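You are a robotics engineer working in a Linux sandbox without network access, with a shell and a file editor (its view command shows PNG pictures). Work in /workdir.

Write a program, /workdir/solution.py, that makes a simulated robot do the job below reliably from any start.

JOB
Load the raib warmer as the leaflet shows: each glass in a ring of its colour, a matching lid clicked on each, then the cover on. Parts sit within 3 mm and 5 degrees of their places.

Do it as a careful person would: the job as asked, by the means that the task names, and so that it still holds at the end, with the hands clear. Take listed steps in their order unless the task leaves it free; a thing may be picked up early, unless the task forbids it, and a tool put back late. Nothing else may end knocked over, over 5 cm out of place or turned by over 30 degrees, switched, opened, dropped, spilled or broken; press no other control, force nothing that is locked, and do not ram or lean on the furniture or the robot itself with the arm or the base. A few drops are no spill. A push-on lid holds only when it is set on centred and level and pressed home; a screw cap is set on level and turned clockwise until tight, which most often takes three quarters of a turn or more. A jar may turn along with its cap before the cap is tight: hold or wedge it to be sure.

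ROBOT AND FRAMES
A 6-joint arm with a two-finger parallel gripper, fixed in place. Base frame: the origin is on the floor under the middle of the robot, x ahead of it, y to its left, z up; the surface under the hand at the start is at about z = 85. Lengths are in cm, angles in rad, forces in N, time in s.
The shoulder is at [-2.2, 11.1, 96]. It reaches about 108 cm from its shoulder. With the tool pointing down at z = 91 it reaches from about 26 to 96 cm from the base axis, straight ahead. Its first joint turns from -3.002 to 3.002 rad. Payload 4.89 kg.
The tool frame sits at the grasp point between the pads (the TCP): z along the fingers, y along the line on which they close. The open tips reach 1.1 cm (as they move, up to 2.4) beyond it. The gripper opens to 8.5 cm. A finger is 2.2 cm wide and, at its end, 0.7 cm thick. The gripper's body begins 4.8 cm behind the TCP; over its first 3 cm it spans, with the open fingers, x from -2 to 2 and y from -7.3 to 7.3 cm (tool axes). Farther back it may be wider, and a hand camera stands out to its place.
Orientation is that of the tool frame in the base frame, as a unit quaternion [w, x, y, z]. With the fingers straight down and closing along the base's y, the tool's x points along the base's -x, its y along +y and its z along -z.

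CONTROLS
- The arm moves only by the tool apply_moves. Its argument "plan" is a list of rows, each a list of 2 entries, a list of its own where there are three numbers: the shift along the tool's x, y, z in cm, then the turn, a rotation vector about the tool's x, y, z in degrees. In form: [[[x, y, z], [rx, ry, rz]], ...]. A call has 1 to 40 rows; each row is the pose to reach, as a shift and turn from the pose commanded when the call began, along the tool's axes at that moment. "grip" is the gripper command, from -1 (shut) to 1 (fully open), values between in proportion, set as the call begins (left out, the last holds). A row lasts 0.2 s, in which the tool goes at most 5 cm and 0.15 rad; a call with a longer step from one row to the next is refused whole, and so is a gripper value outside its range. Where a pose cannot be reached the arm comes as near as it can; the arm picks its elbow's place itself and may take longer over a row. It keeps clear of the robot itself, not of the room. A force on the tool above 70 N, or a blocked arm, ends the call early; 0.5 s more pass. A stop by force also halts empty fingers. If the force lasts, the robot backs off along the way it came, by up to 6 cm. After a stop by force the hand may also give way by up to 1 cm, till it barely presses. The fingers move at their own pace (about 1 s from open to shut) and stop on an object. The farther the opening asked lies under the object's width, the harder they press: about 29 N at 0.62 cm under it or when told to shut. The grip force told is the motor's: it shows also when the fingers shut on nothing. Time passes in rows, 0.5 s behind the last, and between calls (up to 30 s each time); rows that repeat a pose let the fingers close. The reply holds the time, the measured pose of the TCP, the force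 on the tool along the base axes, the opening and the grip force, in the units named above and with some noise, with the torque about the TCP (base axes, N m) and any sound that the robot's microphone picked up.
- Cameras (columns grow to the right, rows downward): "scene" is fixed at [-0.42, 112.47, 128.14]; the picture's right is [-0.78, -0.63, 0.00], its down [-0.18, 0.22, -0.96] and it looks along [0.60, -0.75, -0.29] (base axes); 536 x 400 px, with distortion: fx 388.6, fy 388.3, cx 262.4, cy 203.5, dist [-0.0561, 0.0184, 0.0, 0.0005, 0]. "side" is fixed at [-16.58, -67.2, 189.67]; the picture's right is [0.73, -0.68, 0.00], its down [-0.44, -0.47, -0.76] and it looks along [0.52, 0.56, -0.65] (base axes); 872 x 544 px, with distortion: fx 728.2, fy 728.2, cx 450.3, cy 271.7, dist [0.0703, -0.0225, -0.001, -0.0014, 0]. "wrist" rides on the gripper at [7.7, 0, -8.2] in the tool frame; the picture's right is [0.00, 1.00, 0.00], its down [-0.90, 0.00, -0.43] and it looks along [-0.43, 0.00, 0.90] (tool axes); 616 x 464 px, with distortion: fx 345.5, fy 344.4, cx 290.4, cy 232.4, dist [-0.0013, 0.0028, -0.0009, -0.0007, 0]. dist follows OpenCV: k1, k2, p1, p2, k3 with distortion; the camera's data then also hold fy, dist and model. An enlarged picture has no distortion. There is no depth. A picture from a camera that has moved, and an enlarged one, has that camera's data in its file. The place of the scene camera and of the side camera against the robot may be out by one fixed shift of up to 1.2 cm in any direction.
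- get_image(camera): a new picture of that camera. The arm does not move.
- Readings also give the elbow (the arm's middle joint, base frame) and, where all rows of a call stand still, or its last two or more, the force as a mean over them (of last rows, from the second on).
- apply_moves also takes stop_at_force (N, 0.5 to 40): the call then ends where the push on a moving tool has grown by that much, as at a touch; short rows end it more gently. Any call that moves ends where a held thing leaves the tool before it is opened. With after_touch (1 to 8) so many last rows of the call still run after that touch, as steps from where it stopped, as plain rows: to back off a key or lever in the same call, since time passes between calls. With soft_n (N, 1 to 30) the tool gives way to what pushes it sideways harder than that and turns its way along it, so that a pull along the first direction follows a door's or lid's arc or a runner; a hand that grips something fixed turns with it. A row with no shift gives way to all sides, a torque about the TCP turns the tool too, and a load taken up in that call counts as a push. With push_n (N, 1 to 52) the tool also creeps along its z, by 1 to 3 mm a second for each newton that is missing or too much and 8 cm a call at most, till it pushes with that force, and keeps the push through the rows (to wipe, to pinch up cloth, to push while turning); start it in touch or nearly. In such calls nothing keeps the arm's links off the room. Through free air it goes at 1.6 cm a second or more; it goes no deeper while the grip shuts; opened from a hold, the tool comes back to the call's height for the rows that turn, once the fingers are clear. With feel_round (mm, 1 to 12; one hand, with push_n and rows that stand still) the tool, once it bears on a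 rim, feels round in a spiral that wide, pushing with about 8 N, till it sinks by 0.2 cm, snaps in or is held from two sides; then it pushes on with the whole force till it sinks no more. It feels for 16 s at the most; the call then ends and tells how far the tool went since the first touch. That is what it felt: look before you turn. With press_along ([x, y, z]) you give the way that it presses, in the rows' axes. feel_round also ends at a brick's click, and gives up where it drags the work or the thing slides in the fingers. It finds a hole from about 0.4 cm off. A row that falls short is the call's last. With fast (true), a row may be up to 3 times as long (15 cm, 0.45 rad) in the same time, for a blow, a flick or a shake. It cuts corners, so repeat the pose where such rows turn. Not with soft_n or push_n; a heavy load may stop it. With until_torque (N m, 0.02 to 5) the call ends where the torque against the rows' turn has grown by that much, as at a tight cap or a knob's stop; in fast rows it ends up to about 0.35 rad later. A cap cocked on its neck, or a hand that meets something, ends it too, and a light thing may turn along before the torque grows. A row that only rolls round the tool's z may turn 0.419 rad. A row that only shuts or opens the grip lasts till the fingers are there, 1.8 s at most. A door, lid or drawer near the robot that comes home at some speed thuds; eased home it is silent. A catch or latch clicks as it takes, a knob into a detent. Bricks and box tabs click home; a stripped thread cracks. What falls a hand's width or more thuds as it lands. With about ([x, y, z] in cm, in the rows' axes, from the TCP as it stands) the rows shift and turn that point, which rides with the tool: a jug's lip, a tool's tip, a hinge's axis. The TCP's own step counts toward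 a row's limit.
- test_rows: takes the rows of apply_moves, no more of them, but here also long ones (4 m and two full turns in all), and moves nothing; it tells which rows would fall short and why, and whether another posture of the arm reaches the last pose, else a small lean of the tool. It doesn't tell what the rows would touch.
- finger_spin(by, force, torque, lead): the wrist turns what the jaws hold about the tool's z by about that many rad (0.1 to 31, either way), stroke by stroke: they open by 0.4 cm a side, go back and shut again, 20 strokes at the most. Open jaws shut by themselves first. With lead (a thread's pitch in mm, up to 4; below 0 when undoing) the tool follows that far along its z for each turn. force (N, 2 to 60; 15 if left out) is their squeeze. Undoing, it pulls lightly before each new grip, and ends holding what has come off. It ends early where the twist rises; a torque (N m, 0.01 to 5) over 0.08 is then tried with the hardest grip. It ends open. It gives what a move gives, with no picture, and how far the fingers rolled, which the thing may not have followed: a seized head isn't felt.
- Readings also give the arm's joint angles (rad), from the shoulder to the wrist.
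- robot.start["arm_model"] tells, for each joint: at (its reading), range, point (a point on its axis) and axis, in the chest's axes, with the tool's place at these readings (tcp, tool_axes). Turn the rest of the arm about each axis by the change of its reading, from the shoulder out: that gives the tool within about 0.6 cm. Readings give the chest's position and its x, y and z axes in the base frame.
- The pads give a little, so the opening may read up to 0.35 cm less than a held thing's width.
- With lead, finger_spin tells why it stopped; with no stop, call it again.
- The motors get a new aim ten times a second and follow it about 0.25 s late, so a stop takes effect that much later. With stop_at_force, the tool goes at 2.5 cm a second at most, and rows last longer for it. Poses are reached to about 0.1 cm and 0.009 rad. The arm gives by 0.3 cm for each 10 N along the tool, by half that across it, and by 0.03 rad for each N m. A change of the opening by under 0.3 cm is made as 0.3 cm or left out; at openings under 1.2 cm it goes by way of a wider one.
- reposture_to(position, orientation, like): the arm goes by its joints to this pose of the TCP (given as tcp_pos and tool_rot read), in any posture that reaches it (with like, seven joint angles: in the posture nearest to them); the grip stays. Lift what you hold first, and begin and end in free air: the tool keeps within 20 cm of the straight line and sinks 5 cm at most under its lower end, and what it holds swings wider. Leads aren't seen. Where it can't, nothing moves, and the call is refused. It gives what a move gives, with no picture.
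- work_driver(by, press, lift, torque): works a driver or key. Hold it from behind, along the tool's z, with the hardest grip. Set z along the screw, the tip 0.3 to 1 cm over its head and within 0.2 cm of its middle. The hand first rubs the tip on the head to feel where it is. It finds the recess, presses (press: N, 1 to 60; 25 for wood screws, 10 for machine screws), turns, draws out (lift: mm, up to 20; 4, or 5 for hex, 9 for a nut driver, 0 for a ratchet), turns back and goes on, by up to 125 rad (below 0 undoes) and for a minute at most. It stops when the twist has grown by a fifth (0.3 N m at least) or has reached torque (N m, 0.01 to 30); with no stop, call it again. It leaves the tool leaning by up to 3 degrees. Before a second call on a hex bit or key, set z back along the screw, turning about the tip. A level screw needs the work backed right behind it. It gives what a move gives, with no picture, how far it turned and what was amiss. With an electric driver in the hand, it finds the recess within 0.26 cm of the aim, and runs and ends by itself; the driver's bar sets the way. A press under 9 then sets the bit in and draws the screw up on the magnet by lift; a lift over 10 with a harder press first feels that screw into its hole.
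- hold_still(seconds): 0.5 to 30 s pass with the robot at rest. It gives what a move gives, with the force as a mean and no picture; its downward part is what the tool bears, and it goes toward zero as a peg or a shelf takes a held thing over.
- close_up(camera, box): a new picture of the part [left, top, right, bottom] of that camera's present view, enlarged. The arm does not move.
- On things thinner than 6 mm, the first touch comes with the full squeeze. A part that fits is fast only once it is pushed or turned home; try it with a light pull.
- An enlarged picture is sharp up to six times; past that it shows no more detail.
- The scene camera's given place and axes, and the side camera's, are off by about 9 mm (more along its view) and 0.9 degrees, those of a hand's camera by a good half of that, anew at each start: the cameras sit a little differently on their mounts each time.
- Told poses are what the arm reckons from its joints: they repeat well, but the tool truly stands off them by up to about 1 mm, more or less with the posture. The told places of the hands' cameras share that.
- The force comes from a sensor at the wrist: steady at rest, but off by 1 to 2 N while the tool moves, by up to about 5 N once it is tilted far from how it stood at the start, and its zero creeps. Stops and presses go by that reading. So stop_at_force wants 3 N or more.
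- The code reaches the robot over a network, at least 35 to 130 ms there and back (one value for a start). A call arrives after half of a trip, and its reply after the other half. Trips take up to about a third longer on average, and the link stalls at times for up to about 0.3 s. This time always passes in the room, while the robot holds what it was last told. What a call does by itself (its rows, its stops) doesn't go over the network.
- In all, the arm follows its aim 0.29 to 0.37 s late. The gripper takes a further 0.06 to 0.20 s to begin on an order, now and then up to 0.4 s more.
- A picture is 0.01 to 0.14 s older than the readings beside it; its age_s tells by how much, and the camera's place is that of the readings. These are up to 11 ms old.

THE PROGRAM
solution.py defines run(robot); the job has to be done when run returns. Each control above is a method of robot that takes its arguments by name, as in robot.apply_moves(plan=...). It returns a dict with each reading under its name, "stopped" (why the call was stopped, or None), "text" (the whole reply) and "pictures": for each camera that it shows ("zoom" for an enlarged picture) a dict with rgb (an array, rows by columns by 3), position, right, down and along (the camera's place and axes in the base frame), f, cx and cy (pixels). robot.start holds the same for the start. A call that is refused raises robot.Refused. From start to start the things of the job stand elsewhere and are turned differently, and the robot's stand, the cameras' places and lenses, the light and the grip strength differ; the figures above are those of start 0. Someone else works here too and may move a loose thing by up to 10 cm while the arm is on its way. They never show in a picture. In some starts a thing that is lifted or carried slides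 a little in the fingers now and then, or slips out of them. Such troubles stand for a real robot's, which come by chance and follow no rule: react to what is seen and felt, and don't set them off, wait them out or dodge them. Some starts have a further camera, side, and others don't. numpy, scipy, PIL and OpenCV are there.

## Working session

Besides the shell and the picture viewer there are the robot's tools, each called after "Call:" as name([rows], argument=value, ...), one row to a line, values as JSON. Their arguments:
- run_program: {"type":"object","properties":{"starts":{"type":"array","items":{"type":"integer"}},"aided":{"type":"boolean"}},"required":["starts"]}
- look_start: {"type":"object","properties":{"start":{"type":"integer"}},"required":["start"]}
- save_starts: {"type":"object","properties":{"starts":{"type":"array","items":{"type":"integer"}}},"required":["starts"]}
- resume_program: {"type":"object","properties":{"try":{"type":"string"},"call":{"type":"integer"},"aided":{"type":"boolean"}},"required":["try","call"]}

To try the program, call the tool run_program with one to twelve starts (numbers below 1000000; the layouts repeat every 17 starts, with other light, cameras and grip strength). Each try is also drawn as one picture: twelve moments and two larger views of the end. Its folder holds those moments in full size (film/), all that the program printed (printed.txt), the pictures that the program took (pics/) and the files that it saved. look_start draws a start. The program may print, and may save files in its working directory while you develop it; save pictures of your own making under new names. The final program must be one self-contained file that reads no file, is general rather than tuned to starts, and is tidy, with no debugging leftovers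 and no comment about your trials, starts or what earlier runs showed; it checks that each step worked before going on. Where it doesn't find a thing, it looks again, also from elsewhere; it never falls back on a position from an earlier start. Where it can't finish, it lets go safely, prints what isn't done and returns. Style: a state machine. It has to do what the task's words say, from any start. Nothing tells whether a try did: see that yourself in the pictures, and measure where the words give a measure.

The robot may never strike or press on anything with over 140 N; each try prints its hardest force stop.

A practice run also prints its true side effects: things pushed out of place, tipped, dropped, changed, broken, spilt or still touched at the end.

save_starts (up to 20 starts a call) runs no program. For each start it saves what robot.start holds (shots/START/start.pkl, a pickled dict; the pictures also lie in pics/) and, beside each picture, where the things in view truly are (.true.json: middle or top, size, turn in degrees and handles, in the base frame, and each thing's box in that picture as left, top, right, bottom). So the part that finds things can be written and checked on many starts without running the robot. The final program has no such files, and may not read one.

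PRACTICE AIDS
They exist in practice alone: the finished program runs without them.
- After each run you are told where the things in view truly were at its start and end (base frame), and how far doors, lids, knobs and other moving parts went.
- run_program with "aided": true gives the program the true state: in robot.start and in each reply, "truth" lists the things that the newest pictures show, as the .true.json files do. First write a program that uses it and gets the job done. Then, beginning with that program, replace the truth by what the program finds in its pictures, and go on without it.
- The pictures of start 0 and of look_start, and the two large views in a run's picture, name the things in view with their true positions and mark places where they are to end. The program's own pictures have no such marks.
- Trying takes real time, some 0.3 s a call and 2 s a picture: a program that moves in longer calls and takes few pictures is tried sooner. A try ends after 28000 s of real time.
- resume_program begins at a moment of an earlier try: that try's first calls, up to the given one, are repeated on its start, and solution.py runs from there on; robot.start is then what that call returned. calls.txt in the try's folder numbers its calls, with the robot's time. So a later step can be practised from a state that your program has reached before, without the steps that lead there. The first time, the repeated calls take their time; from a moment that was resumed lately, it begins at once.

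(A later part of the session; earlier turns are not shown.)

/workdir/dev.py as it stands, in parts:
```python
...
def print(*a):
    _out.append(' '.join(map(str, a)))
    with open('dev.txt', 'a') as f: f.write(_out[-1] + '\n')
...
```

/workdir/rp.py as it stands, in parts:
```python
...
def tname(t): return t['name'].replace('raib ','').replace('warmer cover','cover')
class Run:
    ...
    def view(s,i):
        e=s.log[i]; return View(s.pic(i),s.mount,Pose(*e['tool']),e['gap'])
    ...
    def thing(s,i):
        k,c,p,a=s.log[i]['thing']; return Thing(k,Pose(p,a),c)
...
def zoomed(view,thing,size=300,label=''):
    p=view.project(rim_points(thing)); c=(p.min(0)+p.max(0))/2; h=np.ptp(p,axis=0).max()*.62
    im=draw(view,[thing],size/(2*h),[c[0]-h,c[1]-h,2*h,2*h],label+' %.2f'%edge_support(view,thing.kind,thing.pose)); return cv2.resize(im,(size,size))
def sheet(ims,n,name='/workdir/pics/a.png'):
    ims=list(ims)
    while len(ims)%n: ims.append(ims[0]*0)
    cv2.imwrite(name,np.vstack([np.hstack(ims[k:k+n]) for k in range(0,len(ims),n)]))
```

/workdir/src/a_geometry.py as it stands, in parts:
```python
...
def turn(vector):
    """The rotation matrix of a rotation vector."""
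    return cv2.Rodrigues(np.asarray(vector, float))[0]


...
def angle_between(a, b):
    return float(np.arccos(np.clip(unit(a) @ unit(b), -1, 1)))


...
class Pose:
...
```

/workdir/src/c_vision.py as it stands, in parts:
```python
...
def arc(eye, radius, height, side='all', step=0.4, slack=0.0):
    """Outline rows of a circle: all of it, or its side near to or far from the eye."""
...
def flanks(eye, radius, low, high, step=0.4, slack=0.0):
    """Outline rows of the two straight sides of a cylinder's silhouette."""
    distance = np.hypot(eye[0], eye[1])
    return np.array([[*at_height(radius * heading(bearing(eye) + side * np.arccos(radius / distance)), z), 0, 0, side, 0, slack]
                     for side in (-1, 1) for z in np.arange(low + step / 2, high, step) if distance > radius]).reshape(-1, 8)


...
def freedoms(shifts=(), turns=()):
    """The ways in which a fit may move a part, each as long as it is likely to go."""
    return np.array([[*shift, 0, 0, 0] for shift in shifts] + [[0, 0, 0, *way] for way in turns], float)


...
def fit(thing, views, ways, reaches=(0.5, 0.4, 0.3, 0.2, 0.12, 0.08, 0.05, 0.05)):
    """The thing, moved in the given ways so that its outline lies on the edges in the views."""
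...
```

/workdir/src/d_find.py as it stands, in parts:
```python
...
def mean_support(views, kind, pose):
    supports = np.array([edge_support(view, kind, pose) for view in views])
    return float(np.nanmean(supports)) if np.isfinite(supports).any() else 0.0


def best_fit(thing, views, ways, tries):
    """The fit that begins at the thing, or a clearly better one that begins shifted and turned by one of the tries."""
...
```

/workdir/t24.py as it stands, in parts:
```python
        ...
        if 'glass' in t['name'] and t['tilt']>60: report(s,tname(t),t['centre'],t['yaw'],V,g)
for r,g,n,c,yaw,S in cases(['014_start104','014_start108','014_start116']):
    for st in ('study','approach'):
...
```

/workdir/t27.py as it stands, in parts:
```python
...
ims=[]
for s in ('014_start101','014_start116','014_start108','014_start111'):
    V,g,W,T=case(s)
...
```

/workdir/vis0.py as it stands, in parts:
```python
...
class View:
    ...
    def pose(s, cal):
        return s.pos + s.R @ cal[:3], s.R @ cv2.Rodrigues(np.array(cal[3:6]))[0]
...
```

```bash
cd /workdir && grep -v '^      ' runs/014_start108/dev.txt | grep -n -i -B6 -A22 "park" | cut -c1-170 | head -120
```

```text
80-   ~ 296 [ 50.18 -18.91  87.66] F [-1.5, 0.5, -0.6] gap 5.88 []
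81-   there True s0.54 moved [0.12 0.01 0.  ] err [ 0.4  -0.01 -0.35] tilt 91/90
82-grip [293] 0.1s gap 4.52 lean 41 pitch 50 roll -47
83-aim [299] 0.0s 
84-   hold s0.98 change [ 0.13  0.   -0.56] 1.0 err [ 0.06 -0.03  0.05] tilt 1/1
85-   ~ 304 [44.41 18.74 89.28] F [0.8, 1.1, 2.6] gap 4.52 ['stopped in row 9: ']
86:park [299] 0.2s tilt 0 lean 51
87-   there True s0.67 moved [-0.2   0.02  0.  ] err [-0.1   0.03  0.07] tilt 0/0
88-approach [307] 0.2s pink glass [43.8  18.73 88.17] err [-0.1   0.03  0.07] tilt 0/0
89-   ~ 312 [43.81 18.68 90.33] F [-0.3, 0.8, 0.7] gap 5.92 []
90-   there True s0.88 moved [-0.09 -0.04 -0.  ] err [-0.18 -0.01  0.07] tilt 0/0
91-grip [309] 0.1s gap 4.56 lean 0 pitch 0 roll -2
92-   hold s0.80 change [-0.13  0.    0.03] 0.5 err [-0.06  0.03 -0.  ] tilt 0/0
93-   warmer True s0.92 moved [ 0.   -0.01  0.  ] err [-0.08  0.07  0.07] tilt 0/0
94-aim [315] 0.2s goal [75.12 30.02 89.47]
95-   ~ 319 [75.09 30.01 94.73] F [-1.2, 0.2, 0.9] gap 4.56 ['stopped in row 16:']
96-set_in [317] 0.0s 
97-   inspect s0.83 off [-0.08  0.03  0.09] err [-0.05  0.04  0.16] tilt 0/0
98-check [322] 0.1s 
99-   there True s0.85 moved [-0.03 -0.03  0.  ] err [-0.1   0.05  0.07] tilt 0/0
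100-approach [324] 0.2s green glass [68.2   0.05 89.37] err [-0.1   0.05  0.07] tilt 0/0
101-   ~ 329 [68.21  0.06 91.48] F [0.6, 0.7, 0.3] gap 5.92 []
102-   there True s0.90 moved [-0.07 -0.   -0.  ] err [-0.17  0.05  0.07] tilt 0/0
103-grip [326] 0.1s gap 4.6 lean 0 pitch 0 roll -12
104-   hold s0.89 change [-0.08 -0.    0.01] 0.2 err [-0.06 -0.07  0.07] tilt 0/0
105-   warmer True s0.89 moved [ 0.03 -0.02  0.  ] err [-0.05  0.05  0.07] tilt 0/0
106-aim [332] 0.1s goal [69.16 33.47 89.47]
107-   ~ 336 [69.15 33.48 94.69] F [0.0, 0.7, 1.3] gap 4.6 ['stopped in row 16:']
108-set_in [334] 0.0s 
--
128-   ~ 374 [ 85.92 -15.66  87.87] F [-1.1, -0.3, 0.3] gap 5.88 []
129-   there True s0.57 moved [-0.36 -0.03  0.  ] err [-0.6   0.05 -0.19] tilt 88/90
130-grip [371] 0.1s gap 4.52 lean 39 pitch 50 roll -22
131-aim [377] 0.1s 
132-   hold s0.61 change [ 0.04  0.   -0.03] 1.0 err [-0.14 -0.03  0.55] tilt 1/178
133-   ~ 383 [44.8  18.88 89.82] F [0.9, 0.1, 3.3] gap 4.52 ['stopped in row 5: ']
134:park [377] 0.3s tilt 0 lean 49
135-   there True s0.54 moved [0.32 0.08 0.  ] no truth
136-approach [386] 0.2s green glass [44.4  18.83 88.17] no truth
137-relocate [388] 3.4s 
138-   warmer True s0.68 moved [0.02 0.02 0.  ] no truth
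139-survey [395] 35.0s 
140-study [416] 0.4s green glass [62.34 29.96 99.63] no truth
141-relocate [424] 10.8s 
142-   warmer True s0.71 moved [-0.    0.01  0.  ] no truth
143-survey [432] 35.0s 
144-TROUBLE in choose call 452 it was not found
145-green glass: it was not found
146-recover [452] 0.0s 
147-   warmer True s0.62 moved [-0.02  0.02  0.  ] no truth
148-survey [454] 37.6s 
149-study [475] 0.6s green glass [44.33 18.83 88.17] no truth
150-   there True s0.60 moved [ 0.01 -0.14 -0.  ] no truth
151-approach [483] 0.2s green glass [44.34 18.68 88.17] no truth
152-   ~ 488 [44.42 18.66 90.25] F [0.8, 0.5, 0.1] gap 5.92 []
153-   there True s0.61 moved [-0.09  0.1  -0.  ] no truth
154-grip [485] 0.2s gap 4.6 lean 0 pitch 180 roll -103
155-aim [491] 0.0s 
156:TROUBLE in park call 491 there is no room to set it down
157-green glass: there is no room to set it down
158-recover [491] 0.0s 
159:TROUBLE in park call 492 there is no room to set it down
160-green glass: there is no room to set it down
161-recover [492] 0.0s 
162-aim [493] 0.0s 
163:TROUBLE in park call 493 there is no room to set it down
164-green glass: there is no room to set it down
165-recover [493] 0.0s 
166:TROUBLE in park call 494 there is no room to set it down
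167-green glass: there is no room to set it down
168-recover [494] 0.0s 
169-aim [494] 0.0s 
170:TROUBLE in park call 494 there is no room to set it down
171-green glass: there is no room to set it down
172-recover [494] 0.0s 
173:TROUBLE in park call 494 it cannot be taken so that it fits its place
174-green glass: it cannot be taken so that it fits its place
175-recover [494] 0.0s 
176-aim [494] 0.0s 
177:TROUBLE in park call 494 it cannot be taken so that it fits its place
178-green glass: it cannot be taken so that it fits its place
179:TROUBLE in park call 494 there is no room to set it down
180-Could not get clear: there is no room to set it down
181-give_up [494] 0.1s 
182-Not done: the green glass is not in its place.
183-Not done: the white lid is not in its place.
184-Not done: the pink lid is not in its place.
185-Not done: the pink lid is not in its place.
186-Not done: the pink lid is not in its place.
187-Not done: the green lid is not in its place.
188-Not done: the green lid is not in its place.
189-Not done: the green lid is not in its place.
190-Not done: the cover is not in its place.
191-END done 6 calls 494 clock 1244.1
```

```bash
cd /workdir && grep -h -A7 -E "^grip .*lean [1-9][0-9]" runs/01[34]*/dev.txt | grep -v "^--\|^check\|^set_in\|warmer True" | cut -c1-190 | head -90
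```

```text
grip [107] 0.5s gap 4.61 lean 20 pitch 20 roll -46
   hold s0.70 change [-0.1  -0.    0.11] 0.4 err [0.03 0.02 0.01] tilt 0/0
aim [113] 0.2s goal [75.21  5.02 89.48]
   ~ 118 [74.75  4.88 94.55] F [-0.8, -0.9, -0.4] gap 4.57 ['stopped in row 16:']
   inspect s0.92 off [-0.05 -0.04  0.1 ] err [-0.03  0.08  0.18] tilt 0/0
grip [173] 0.5s gap 4.54 lean 25 pitch 25 roll -30
   hold s0.73 change [-0.06 -0.   -0.57] 0.0 err [-0.34 -0.01  0.6 ] tilt 0/0
aim [179] 0.3s goal [75.18 -1.93 89.48]
   ~ 183 [75.04 -1.99 95.64] F [-1.5, -0.1, -2.2] gap 4.54 ['stopped in row 4: ']
   ~ 184 [74.84 -1.99 94.44] F [-1.9, 0.2, -0.4] gap 4.54 ['the tool went since the first touch: [-0.12, -0.01, -1.12]', 'stopped in row 2: it sank and bears again, or is held from t']
   inspect s0.82 off [0.06 0.03 0.12] err [-0.05  0.11  0.19] tilt 0/0
grip [72] 0.4s gap 4.57 lean 15 pitch 15 roll -13
   hold s0.70 change [-0.09  0.    0.16] 0.2 err [ 0.15  0.07 -0.09] tilt 0/0
aim [78] 0.3s goal [59.29  9.69 89.45]
   ~ 83 [59.01  9.44 94.54] F [-0.5, -0.1, 0.4] gap 4.57 ['stopped in row 17:']
   inspect s0.92 off [-0.12 -0.14  0.16] err [-0.01 -0.03  0.22] tilt 0/0
grip [108] 0.3s gap 4.54 lean 15 pitch 15 roll -35
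   hold s0.71 change [ 0.08  0.   -0.1 ] 6.9 err [0.02 0.27 0.65] tilt 7/1
aim [114] 0.3s goal [59.16 23.56 89.45]
   ~ 120 [59.13 23.39 95.95] F [-1.6, -1.8, -2.3] gap 4.54 ['stopped in row 6: ']
   ~ 121 [59.03 23.42 95.27] F [0.3, -0.1, 0.0] gap 4.54 ['the tool went since the first touch: [-0.11, 0.03, -0.66]', 'stopped in row 2: it sank and bears again, or is held from t']
TROUBLE in set_in call 121 it bears on the rim
green glass: it bears on the rim
grip [151] 0.3s gap 4.61 lean 15 pitch 15 roll -1
   hold s0.71 change [-0.05  0.    0.13] 0.0 err [ 0.12 -0.02 -0.04] tilt 0/0
aim [157] 0.3s goal [65.2  13.24 89.45]
   ~ 161 [64.76 13.24 94.58] F [-0.2, -0.7, -0.5] gap 4.61 ['stopped in row 17:']
   inspect s0.92 off [-0.12  0.07  0.12] err [-0.01  0.01  0.17] tilt 0/0
grip [286] 0.2s gap 5.0 lean 10 pitch 10 roll -9
   hold s0.95 change [-0.04  0.    0.01] 0.7 err [ 0.01 -0.09 -0.01] tilt 1/0
aim [292] 0.2s goal [53.11 13.09 94.85] glass err [ 0.01 -0.01  0.05] tilt 0/0
   ~ 297 [53.   13.04 97.4 ] F [-0.1, -0.5, 0.2] gap 5.0 ['stopped in row 10:']
   ~ 298 [53.06 13.03 97.  ] F [0.4, 0.0, -0.9] gap 5.0 ['heard: snap', 'stopped in row 11:']
press_held [297] 0.0s 
grip [55] 0.4s gap 4.55 lean 10 pitch 10 roll 19
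   hold s0.78 change [-0.07  0.    0.06] 0.2 err [0.13 0.09 0.03] tilt 0/1
aim [61] 0.2s goal [69.79 21.78 89.54]
   ~ 65 [69.63 21.88 94.61] F [0.3, -0.7, 0.8] gap 4.55 ['stopped in row 17:']
   inspect s0.90 off [-0.04  0.1   0.03] err [0.05 0.08 0.17] tilt 0/0
grip [72] 0.3s gap 4.59 lean 10 pitch 10 roll -25
   hold s0.69 change [-0.05 -0.    0.08] 0.3 err [0.14 0.07 0.1 ] tilt 0/0
aim [78] 0.2s goal [70.57  9.8  89.54]
   ~ 82 [70.21  9.76 94.64] F [0.3, -0.7, 0.4] gap 4.59 ['stopped in row 17:']
   inspect s0.93 off [-0.15 -0.02  0.07] err [0.11 0.1  0.21] tilt 0/0
grip [107] 0.3s gap 4.59 lean 10 pitch 10 roll -19
   ~ 115 [ 80.39  22.8  103.22] F [0.2, -0.8, -1.4] gap 4.59 []
   hold s0.83 change [-0.    0.    0.02] 0.2 err [ 0.12 -0.01  0.1 ] tilt 0/0
aim [113] 0.2s goal [76.68 22.17 89.54]
   ~ 118 [76.49 22.13 94.67] F [0.3, -1.2, -0.1] gap 4.59 ['stopped in row 16:']
   inspect s0.93 off [-0.03  0.01  0.05] err [0.04 0.07 0.19] tilt 0/0
grip [153] 0.1s gap 4.48 lean 16 pitch 105 roll -24
aim [159] 0.0s 
   hold s0.80 change [-0.15  0.    0.06] 0.6 err [ 0.02 -0.13 -0.04] tilt 89/91
   ~ 165 [40.24 20.92 88.22] F [-0.6, -0.8, -0.2] gap 4.48 ['stopped in row 10:']
park [159] 0.4s tilt 90 lean 15
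relocate [168] 1.8s 
      pink lid s0.95 [ 58.23 -24.8   86.99] tilt 0
      pink lid s0.90 [77.35 58.56 86.99] tilt 0
grip [76] 0.3s gap 4.6 lean 10 pitch 10 roll -4
   hold s0.62 change [-0.07 -0.    0.07] 0.1 err [-0.1  -0.06  0.07] tilt 0/0
aim [82] 0.2s goal [63.13 30.01 89.47]
   ~ 86 [62.91 29.98 94.56] F [0.3, -0.3, -0.1] gap 4.6 ['stopped in row 15:']
   inspect s0.90 off [-0.05 -0.02  0.15] err [-0.11 -0.01  0.23] tilt 0/0
grip [93] 0.3s gap 4.6 lean 10 pitch 10 roll -17
   hold s0.66 change [-0.07 -0.    0.07] 0.7 err [ 0.08 -0.02 -0.  ] tilt 1/1
aim [99] 0.2s goal [69.19 19.63 89.47]
   ~ 103 [68.99 19.44 94.55] F [-0.4, -0.1, 1.4] gap 4.6 ['stopped in row 17:']
   inspect s0.91 off [-0.08 -0.06  0.08] err [-0.08 -0.01  0.15] tilt 0/0
grip [293] 0.1s gap 4.52 lean 41 pitch 50 roll -47
aim [299] 0.0s 
   hold s0.98 change [ 0.13  0.   -0.56] 1.0 err [ 0.06 -0.03  0.05] tilt 1/1
   ~ 304 [44.41 18.74 89.28] F [0.8, 1.1, 2.6] gap 4.52 ['stopped in row 9: ']
park [299] 0.2s tilt 0 lean 51
   there True s0.67 moved [-0.2   0.02  0.  ] err [-0.1   0.03  0.07] tilt 0/0
approach [307] 0.2s pink glass [43.8  18.73 88.17] err [-0.1   0.03  0.07] tilt 0/0
   ~ 312 [43.81 18.68 90.33] F [-0.3, 0.8, 0.7] gap 5.92 []
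grip [371] 0.1s gap 4.52 lean 39 pitch 50 roll -22
aim [377] 0.1s 
   hold s0.61 change [ 0.04  0.   -0.03] 1.0 err [-0.14 -0.03  0.55] tilt 1/178
   ~ 383 [44.8  18.88 89.82] F [0.9, 0.1, 3.3] gap 4.52 ['stopped in row 5: ']
park [377] 0.3s tilt 0 lean 49
   there True s0.54 moved [0.32 0.08 0.  ] no truth
approach [386] 0.2s green glass [44.4  18.83 88.17] no truth
relocate [388] 3.4s 
grip [118] 0.4s gap 4.55 lean 15 pitch 15 roll -22
   hold s0.72 change [-0.01  0.   -0.05] 1.4 err [-0.08  0.01  0.05] tilt 1/0
aim [124] 0.2s goal [64.46 27.5  89.42]
   ~ 128 [64.31 27.48 94.62] F [-0.1, -0.2, 0.1] gap 4.55 ['stopped in row 15:']
   inspect s0.76 off [-0.11 -0.01  0.16] err [-0.14 -0.01  0.18] tilt 0/0
grip [169] 0.3s gap 4.59 lean 15 pitch 15 roll -12
```

```bash
cd /workdir && cat > t28.py <<'E'
from rp import *
import rp
C=[]
for name in ('012','013','014_start101','014_start104','014_start108','014_start111','014_start116'):
    r=Run(name)
    for i,e in enumerate(r.log):
        if e['state'] in('aim',) and e['hold'] and e['thing'][0]=='glass':
            t=replace(r.thing(i),pose=Pose(*e['tool'])@Pose(*e['hold']))
            T=[x for x in e['truth'] if tname(x)==t.name and np.linalg.norm(t.middle-x['centre'])<2]
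            if T: C.append((name[-3:],i,r.view(i),t,T[0],np.array(e['warmer'][0]),e))
def variant(k):
    def ge(eye,upright):
        foot, mouth = ('all' if s else 'near' for s in (eye[2] < 0, eye[2] > 6.2))
        if k=='side': return [flanks(eye, 2.21, 0.3, 5.0, slack=0.1), flanks(eye, 2.0, 5.4, 5.9, 0.17, 0.1), arc(eye, 2.2, 0.15, foot, slack=0.14),arc(eye, 1.92, 5.72, mouth, slack=0.04), arc(eye, 2.04, 6.2, mouth, slack=0.06)]
        if k=='mix': return [arc(eye, 1.92, 6.2, 'near', 0.25), arc(eye, 1.92, 5.7, 'far', 0.25), arc(eye, 2.08, 6.2, 'far'),flanks(eye, 2.21, 0.3, 5.0, slack=0.1),arc(eye, 2.2, 0.15, foot, slack=0.14)]
        if k=='mix2': return [arc(eye, 1.92, 6.2, 'near', 0.25), arc(eye, 1.92, 5.7, 'far', 0.25), arc(eye, 2.08, 6.2, 'far'),flanks(eye, 2.21, 0.3, 5.0, slack=0.1),arc(eye, 2.15, 0.25, foot, 0.2,slack=0.08)]
    return ge
old=rp.glass_edges; ims=[]
for k in ('old','side','mix','mix2'):
    rp.glass_edges=old if k=='old' else variant(k); E=[]
    for n,i,v,t,T,w,e in C:
        x,y,z=v.tool.axes.T
        f=best_fit(t,[v],freedoms([x*.15,y*.03,z*.3],[y*.08]),freedoms([x*.5,z*.6],[y*.2]))
        E.append([*(f.middle-T['centre'])@v.tool.axes,np.degrees(angle_between(f.pose.axis,t.pose.axis)),f.support,np.degrees(angle_between(v.camera.position-t.top,t.pose.axis)),*(t.middle-T['centre'])@v.tool.axes])
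        if k=='mix' and E[-1][5]>45: ims.append(zoomed(v,f,260,'%.0f'%E[-1][5]))
    E=np.array(E); print(k,len(E),'mean',E.mean(0),'sd',E.std(0),'min s',E[:,4].min())
    for c,row in zip(C,E):
        if np.abs(row[:3]).max()>.25 or row[3]>2: print('    ',c[0],c[1],row)
sheet(ims[:12],6)
E
python3 t28.py
```

```text
old 43 mean [ 0.03  0.05 -0.11  0.74  0.89 53.65  0.09  0.03 -0.1 ] sd [0.11 0.06 0.21 1.11 0.06 8.   0.09 0.06 0.14] min s 0.7852992774366023
     012 18 [ 0.16  0.15 -0.02  7.45  0.88 48.48  0.22  0.14 -0.07]
     012 30 [ 0.15  0.09 -0.57  0.57  0.92 49.29  0.04  0.07 -0.06]
     012 34 [ 0.16  0.16 -0.51  1.45  0.85 48.25  0.1   0.15 -0.  ]
     013 52 [ 0.2   0.12 -0.62  1.13  0.81 48.31  0.19  0.12 -0.1 ]
     101 36 [ 0.06  0.02 -0.61  0.55  0.9  66.22  0.01  0.02 -0.6 ]
     101 37 [ 0.07 -0.01 -0.7   0.78  0.82 58.47  0.05 -0.01 -0.74]
     101 41 [-0.21  0.05  0.16  2.33  0.85 48.99  0.18  0.05 -0.09]
     108 30 [-0.29  0.    0.18  0.96  0.94 50.09  0.19 -0.   -0.08]
     108 124 [ 0.22  0.04 -0.55  0.36  0.89 49.84  0.19  0.03 -0.03]
side 43 mean [ 0.05  0.04 -0.07  0.76  0.95 53.65  0.09  0.03 -0.1 ] sd [0.1  0.06 0.14 0.52 0.03 8.   0.09 0.06 0.14] min s 0.8151634447620465
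     101 24 [ 0.38  0.06 -0.29  0.48  0.87 48.9   0.05  0.05 -0.31]
     101 36 [ 0.06  0.02 -0.61  0.55  0.9  66.22  0.01  0.02 -0.6 ]
     101 37 [ 0.07 -0.01 -0.7   0.78  0.82 58.47  0.05 -0.01 -0.74]
mix 43 mean [ 0.08  0.05 -0.07  0.54  0.95 53.65  0.09  0.03 -0.1 ] sd [0.11 0.06 0.12 0.49 0.02 8.   0.09 0.06 0.14] min s 0.8924591681844479
     101 36 [ 0.52  0.03 -0.36  0.67  0.91 66.22  0.01  0.02 -0.6 ]
     101 37 [ 0.08 -0.   -0.67  0.76  0.9  58.47  0.05 -0.01 -0.74]
mix2 43 mean [ 0.08  0.05 -0.07  0.46  0.95 53.65  0.09  0.03 -0.1 ] sd [0.11 0.06 0.12 0.47 0.02 8.   0.09 0.06 0.14] min s 0.8780801725483709
     101 36 [ 0.46  0.03 -0.31  0.36  0.88 66.22  0.01  0.02 -0.6 ]
     101 37 [ 0.2   0.   -0.73  0.06  0.88 58.47  0.05 -0.01 -0.74]
     116 34 [ 0.25 -0.04 -0.1   0.3   0.92 64.87  0.15 -0.06 -0.07]
```

View /workdir/pics/a.png

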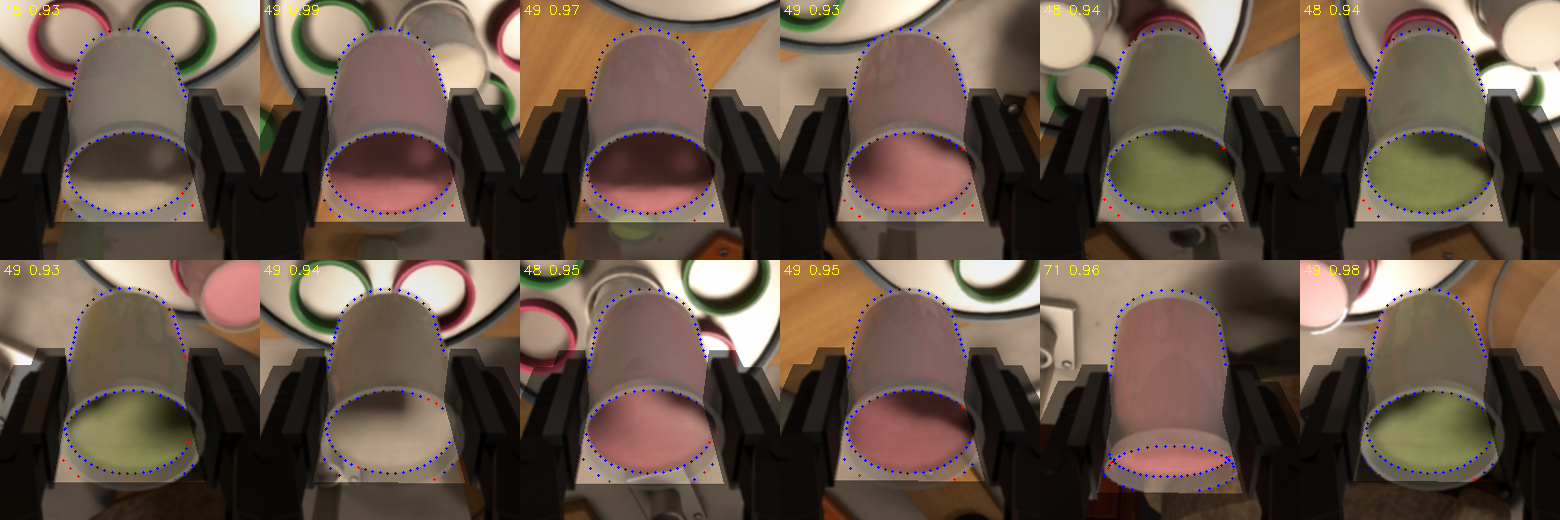

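```bash
cd /workdir && cat > t29.py <<'E'
exec(open('t28.py').read().split('def variant')[0])
C=[c for c in C if not (c[0]=='101' and c[1] in (36,37))]
lean=[c for c in C if np.degrees(angle_between(c[2].camera.position-c[3].top,c[3].pose.axis))>53]; C=lean+[c for c in C if not any(c is l for l in lean)][::2]
print(len(lean),len(C))
M=dict(
 mix2=lambda eye:[arc(eye, 1.92, 6.2, 'near', 0.25), arc(eye, 1.92, 5.7, 'far', 0.25), arc(eye, 2.08, 6.2, 'far'),flanks(eye, 2.21, 0.3, 5.0, slack=0.1),arc(eye, 2.15, 0.25, 'near', 0.2,slack=0.08)],
 full=lambda eye:[arc(eye, 1.92, 6.2, 'near', 0.25), arc(eye, 1.92, 5.7, 'all', 0.25), arc(eye, 2.08, 6.2, 'all'),flanks(eye, 2.21, 0.3, 5.0, slack=0.1),arc(eye, 2.15, 0.25, 'near', 0.2,slack=0.08)],
 foot=lambda eye:[arc(eye, 1.92, 6.2, 'near', 0.25), arc(eye, 1.92, 5.7, 'far', 0.25), arc(eye, 2.08, 6.2, 'all'),flanks(eye, 2.21, 0.3, 5.0, slack=0.1),arc(eye, 2.1, 0.3, 'near', 0.2,slack=0.02),arc(eye, 2.28, 0.03, 'near', 0.2,slack=0.02)])
rng=np.random.default_rng(0)
def bf(thing,views,ways,tries,bias):
    fits=[]
    for motion in [np.zeros(6),*tries,*-tries]:
        spin=turn(motion[3:]); start=Pose(thing.middle+motion[:3]+spin@(thing.pose.position-thing.middle),spin@thing.pose.axes)
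        f=fit(replace(thing,pose=start),views,ways,(0.3,0.2,0.15,0.1,0.07,0.05,0.05)); fits.append(replace(f,support=mean_support(views,thing.kind,f.pose)))
    return max(fits,key=lambda f:f.support+bias*(f is fits[0]))
for k,m in M.items():
  rp.glass_edges=lambda eye,up:m(eye)
  for pert in ([0,0,0],[0,-.6,0],[0,.6,0],[0,-1.0,.1],[.4,-.3,-.15]):
    E=[]
    for n,i,v,t,T,w,e in C:
        x,y,z=v.tool.axes.T; sp=turn(y*pert[2]); t0=replace(t,pose=Pose(t.middle+x*pert[0]+z*pert[1]+sp@(t.pose.position-t.middle),sp@t.pose.axes))
        f=bf(t0,[v],freedoms([x*.15,y*.03,z*.3],[y*.08]),freedoms([x*.5,z*.6],[y*.2]),.02)
        foot=f.pose.position-(np.array(T['centre'])-3.1*t.pose.axis)
        E.append([*foot@v.tool.axes,np.degrees(angle_between(f.pose.axis,t.pose.axis)),f.support])
    E=np.array(E); print(k,pert,'mean',E.mean(0),'sd',E.std(0),'bad',int((np.abs(E[:,0]-.06)>.25).sum()),int((np.abs(E[:,2]+.07)>.3).sum()))
E
python3 t29.py
```

```text
14 28
mix2 [0, 0, 0] mean [ 0.02  0.04 -0.03  0.83  0.96] sd [0.13 0.06 0.05 1.46 0.02] bad 2 0
mix2 [0, -0.6, 0] mean [ 0.03  0.04 -0.11  1.31  0.96] sd [0.16 0.06 0.19 2.12 0.02] bad 4 3
mix2 [0, 0.6, 0] mean [ 0.04  0.04 -0.03  0.58  0.96] sd [0.11 0.06 0.05 0.54 0.02] bad 1 0
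mix2 [0, -1.0, 0.1] mean [ 0.2   0.03 -0.85  4.94  0.87] sd [0.22 0.06 0.17 2.78 0.05] bad 5 28
mix2 [0.4, -0.3, -0.15] mean [ 0.09  0.03 -0.5   5.38  0.97] sd [0.2  0.06 0.38 1.92 0.03] bad 7 12
full [0, 0, 0] mean [ 0.05  0.04 -0.05  0.42  0.94] sd [0.11 0.06 0.11 0.19 0.03] bad 0 1
full [0, -0.6, 0] mean [ 0.04  0.04 -0.16  1.42  0.94] sd [0.16 0.06 0.22 2.28 0.03] bad 3 6
full [0, 0.6, 0] mean [ 0.05  0.04 -0.03  0.44  0.93] sd [0.11 0.06 0.05 0.2  0.04] bad 0 0
full [0, -1.0, 0.1] mean [ 0.17  0.03 -0.79  2.98  0.81] sd [0.16 0.06 0.21 1.79 0.06] bad 4 27
full [0.4, -0.3, -0.15] mean [ 0.25  0.03 -0.59  3.8   0.94] sd [0.22 0.06 0.37 2.47 0.03] bad 11 15
foot [0, 0, 0] mean [ 0.    0.04 -0.01  0.47  0.94] sd [0.1  0.06 0.06 0.16 0.03] bad 1 0
foot [0, -0.6, 0] mean [ 0.02  0.04 -0.07  0.7   0.94] sd [0.13 0.06 0.19 0.86 0.03] bad 2 2
foot [0, 0.6, 0] mean [ 0.    0.04 -0.01  0.47  0.94] sd [0.1  0.06 0.06 0.16 0.03] bad 1 0
foot [0, -1.0, 0.1] mean [ 0.32  0.03 -0.73  5.23  0.76] sd [0.22 0.06 0.27 3.18 0.06] bad 13 27
foot [0.4, -0.3, -0.15] mean [ 0.02  0.03 -0.48  6.14  0.88] sd [0.17 0.06 0.35 1.56 0.07] bad 6 15
```

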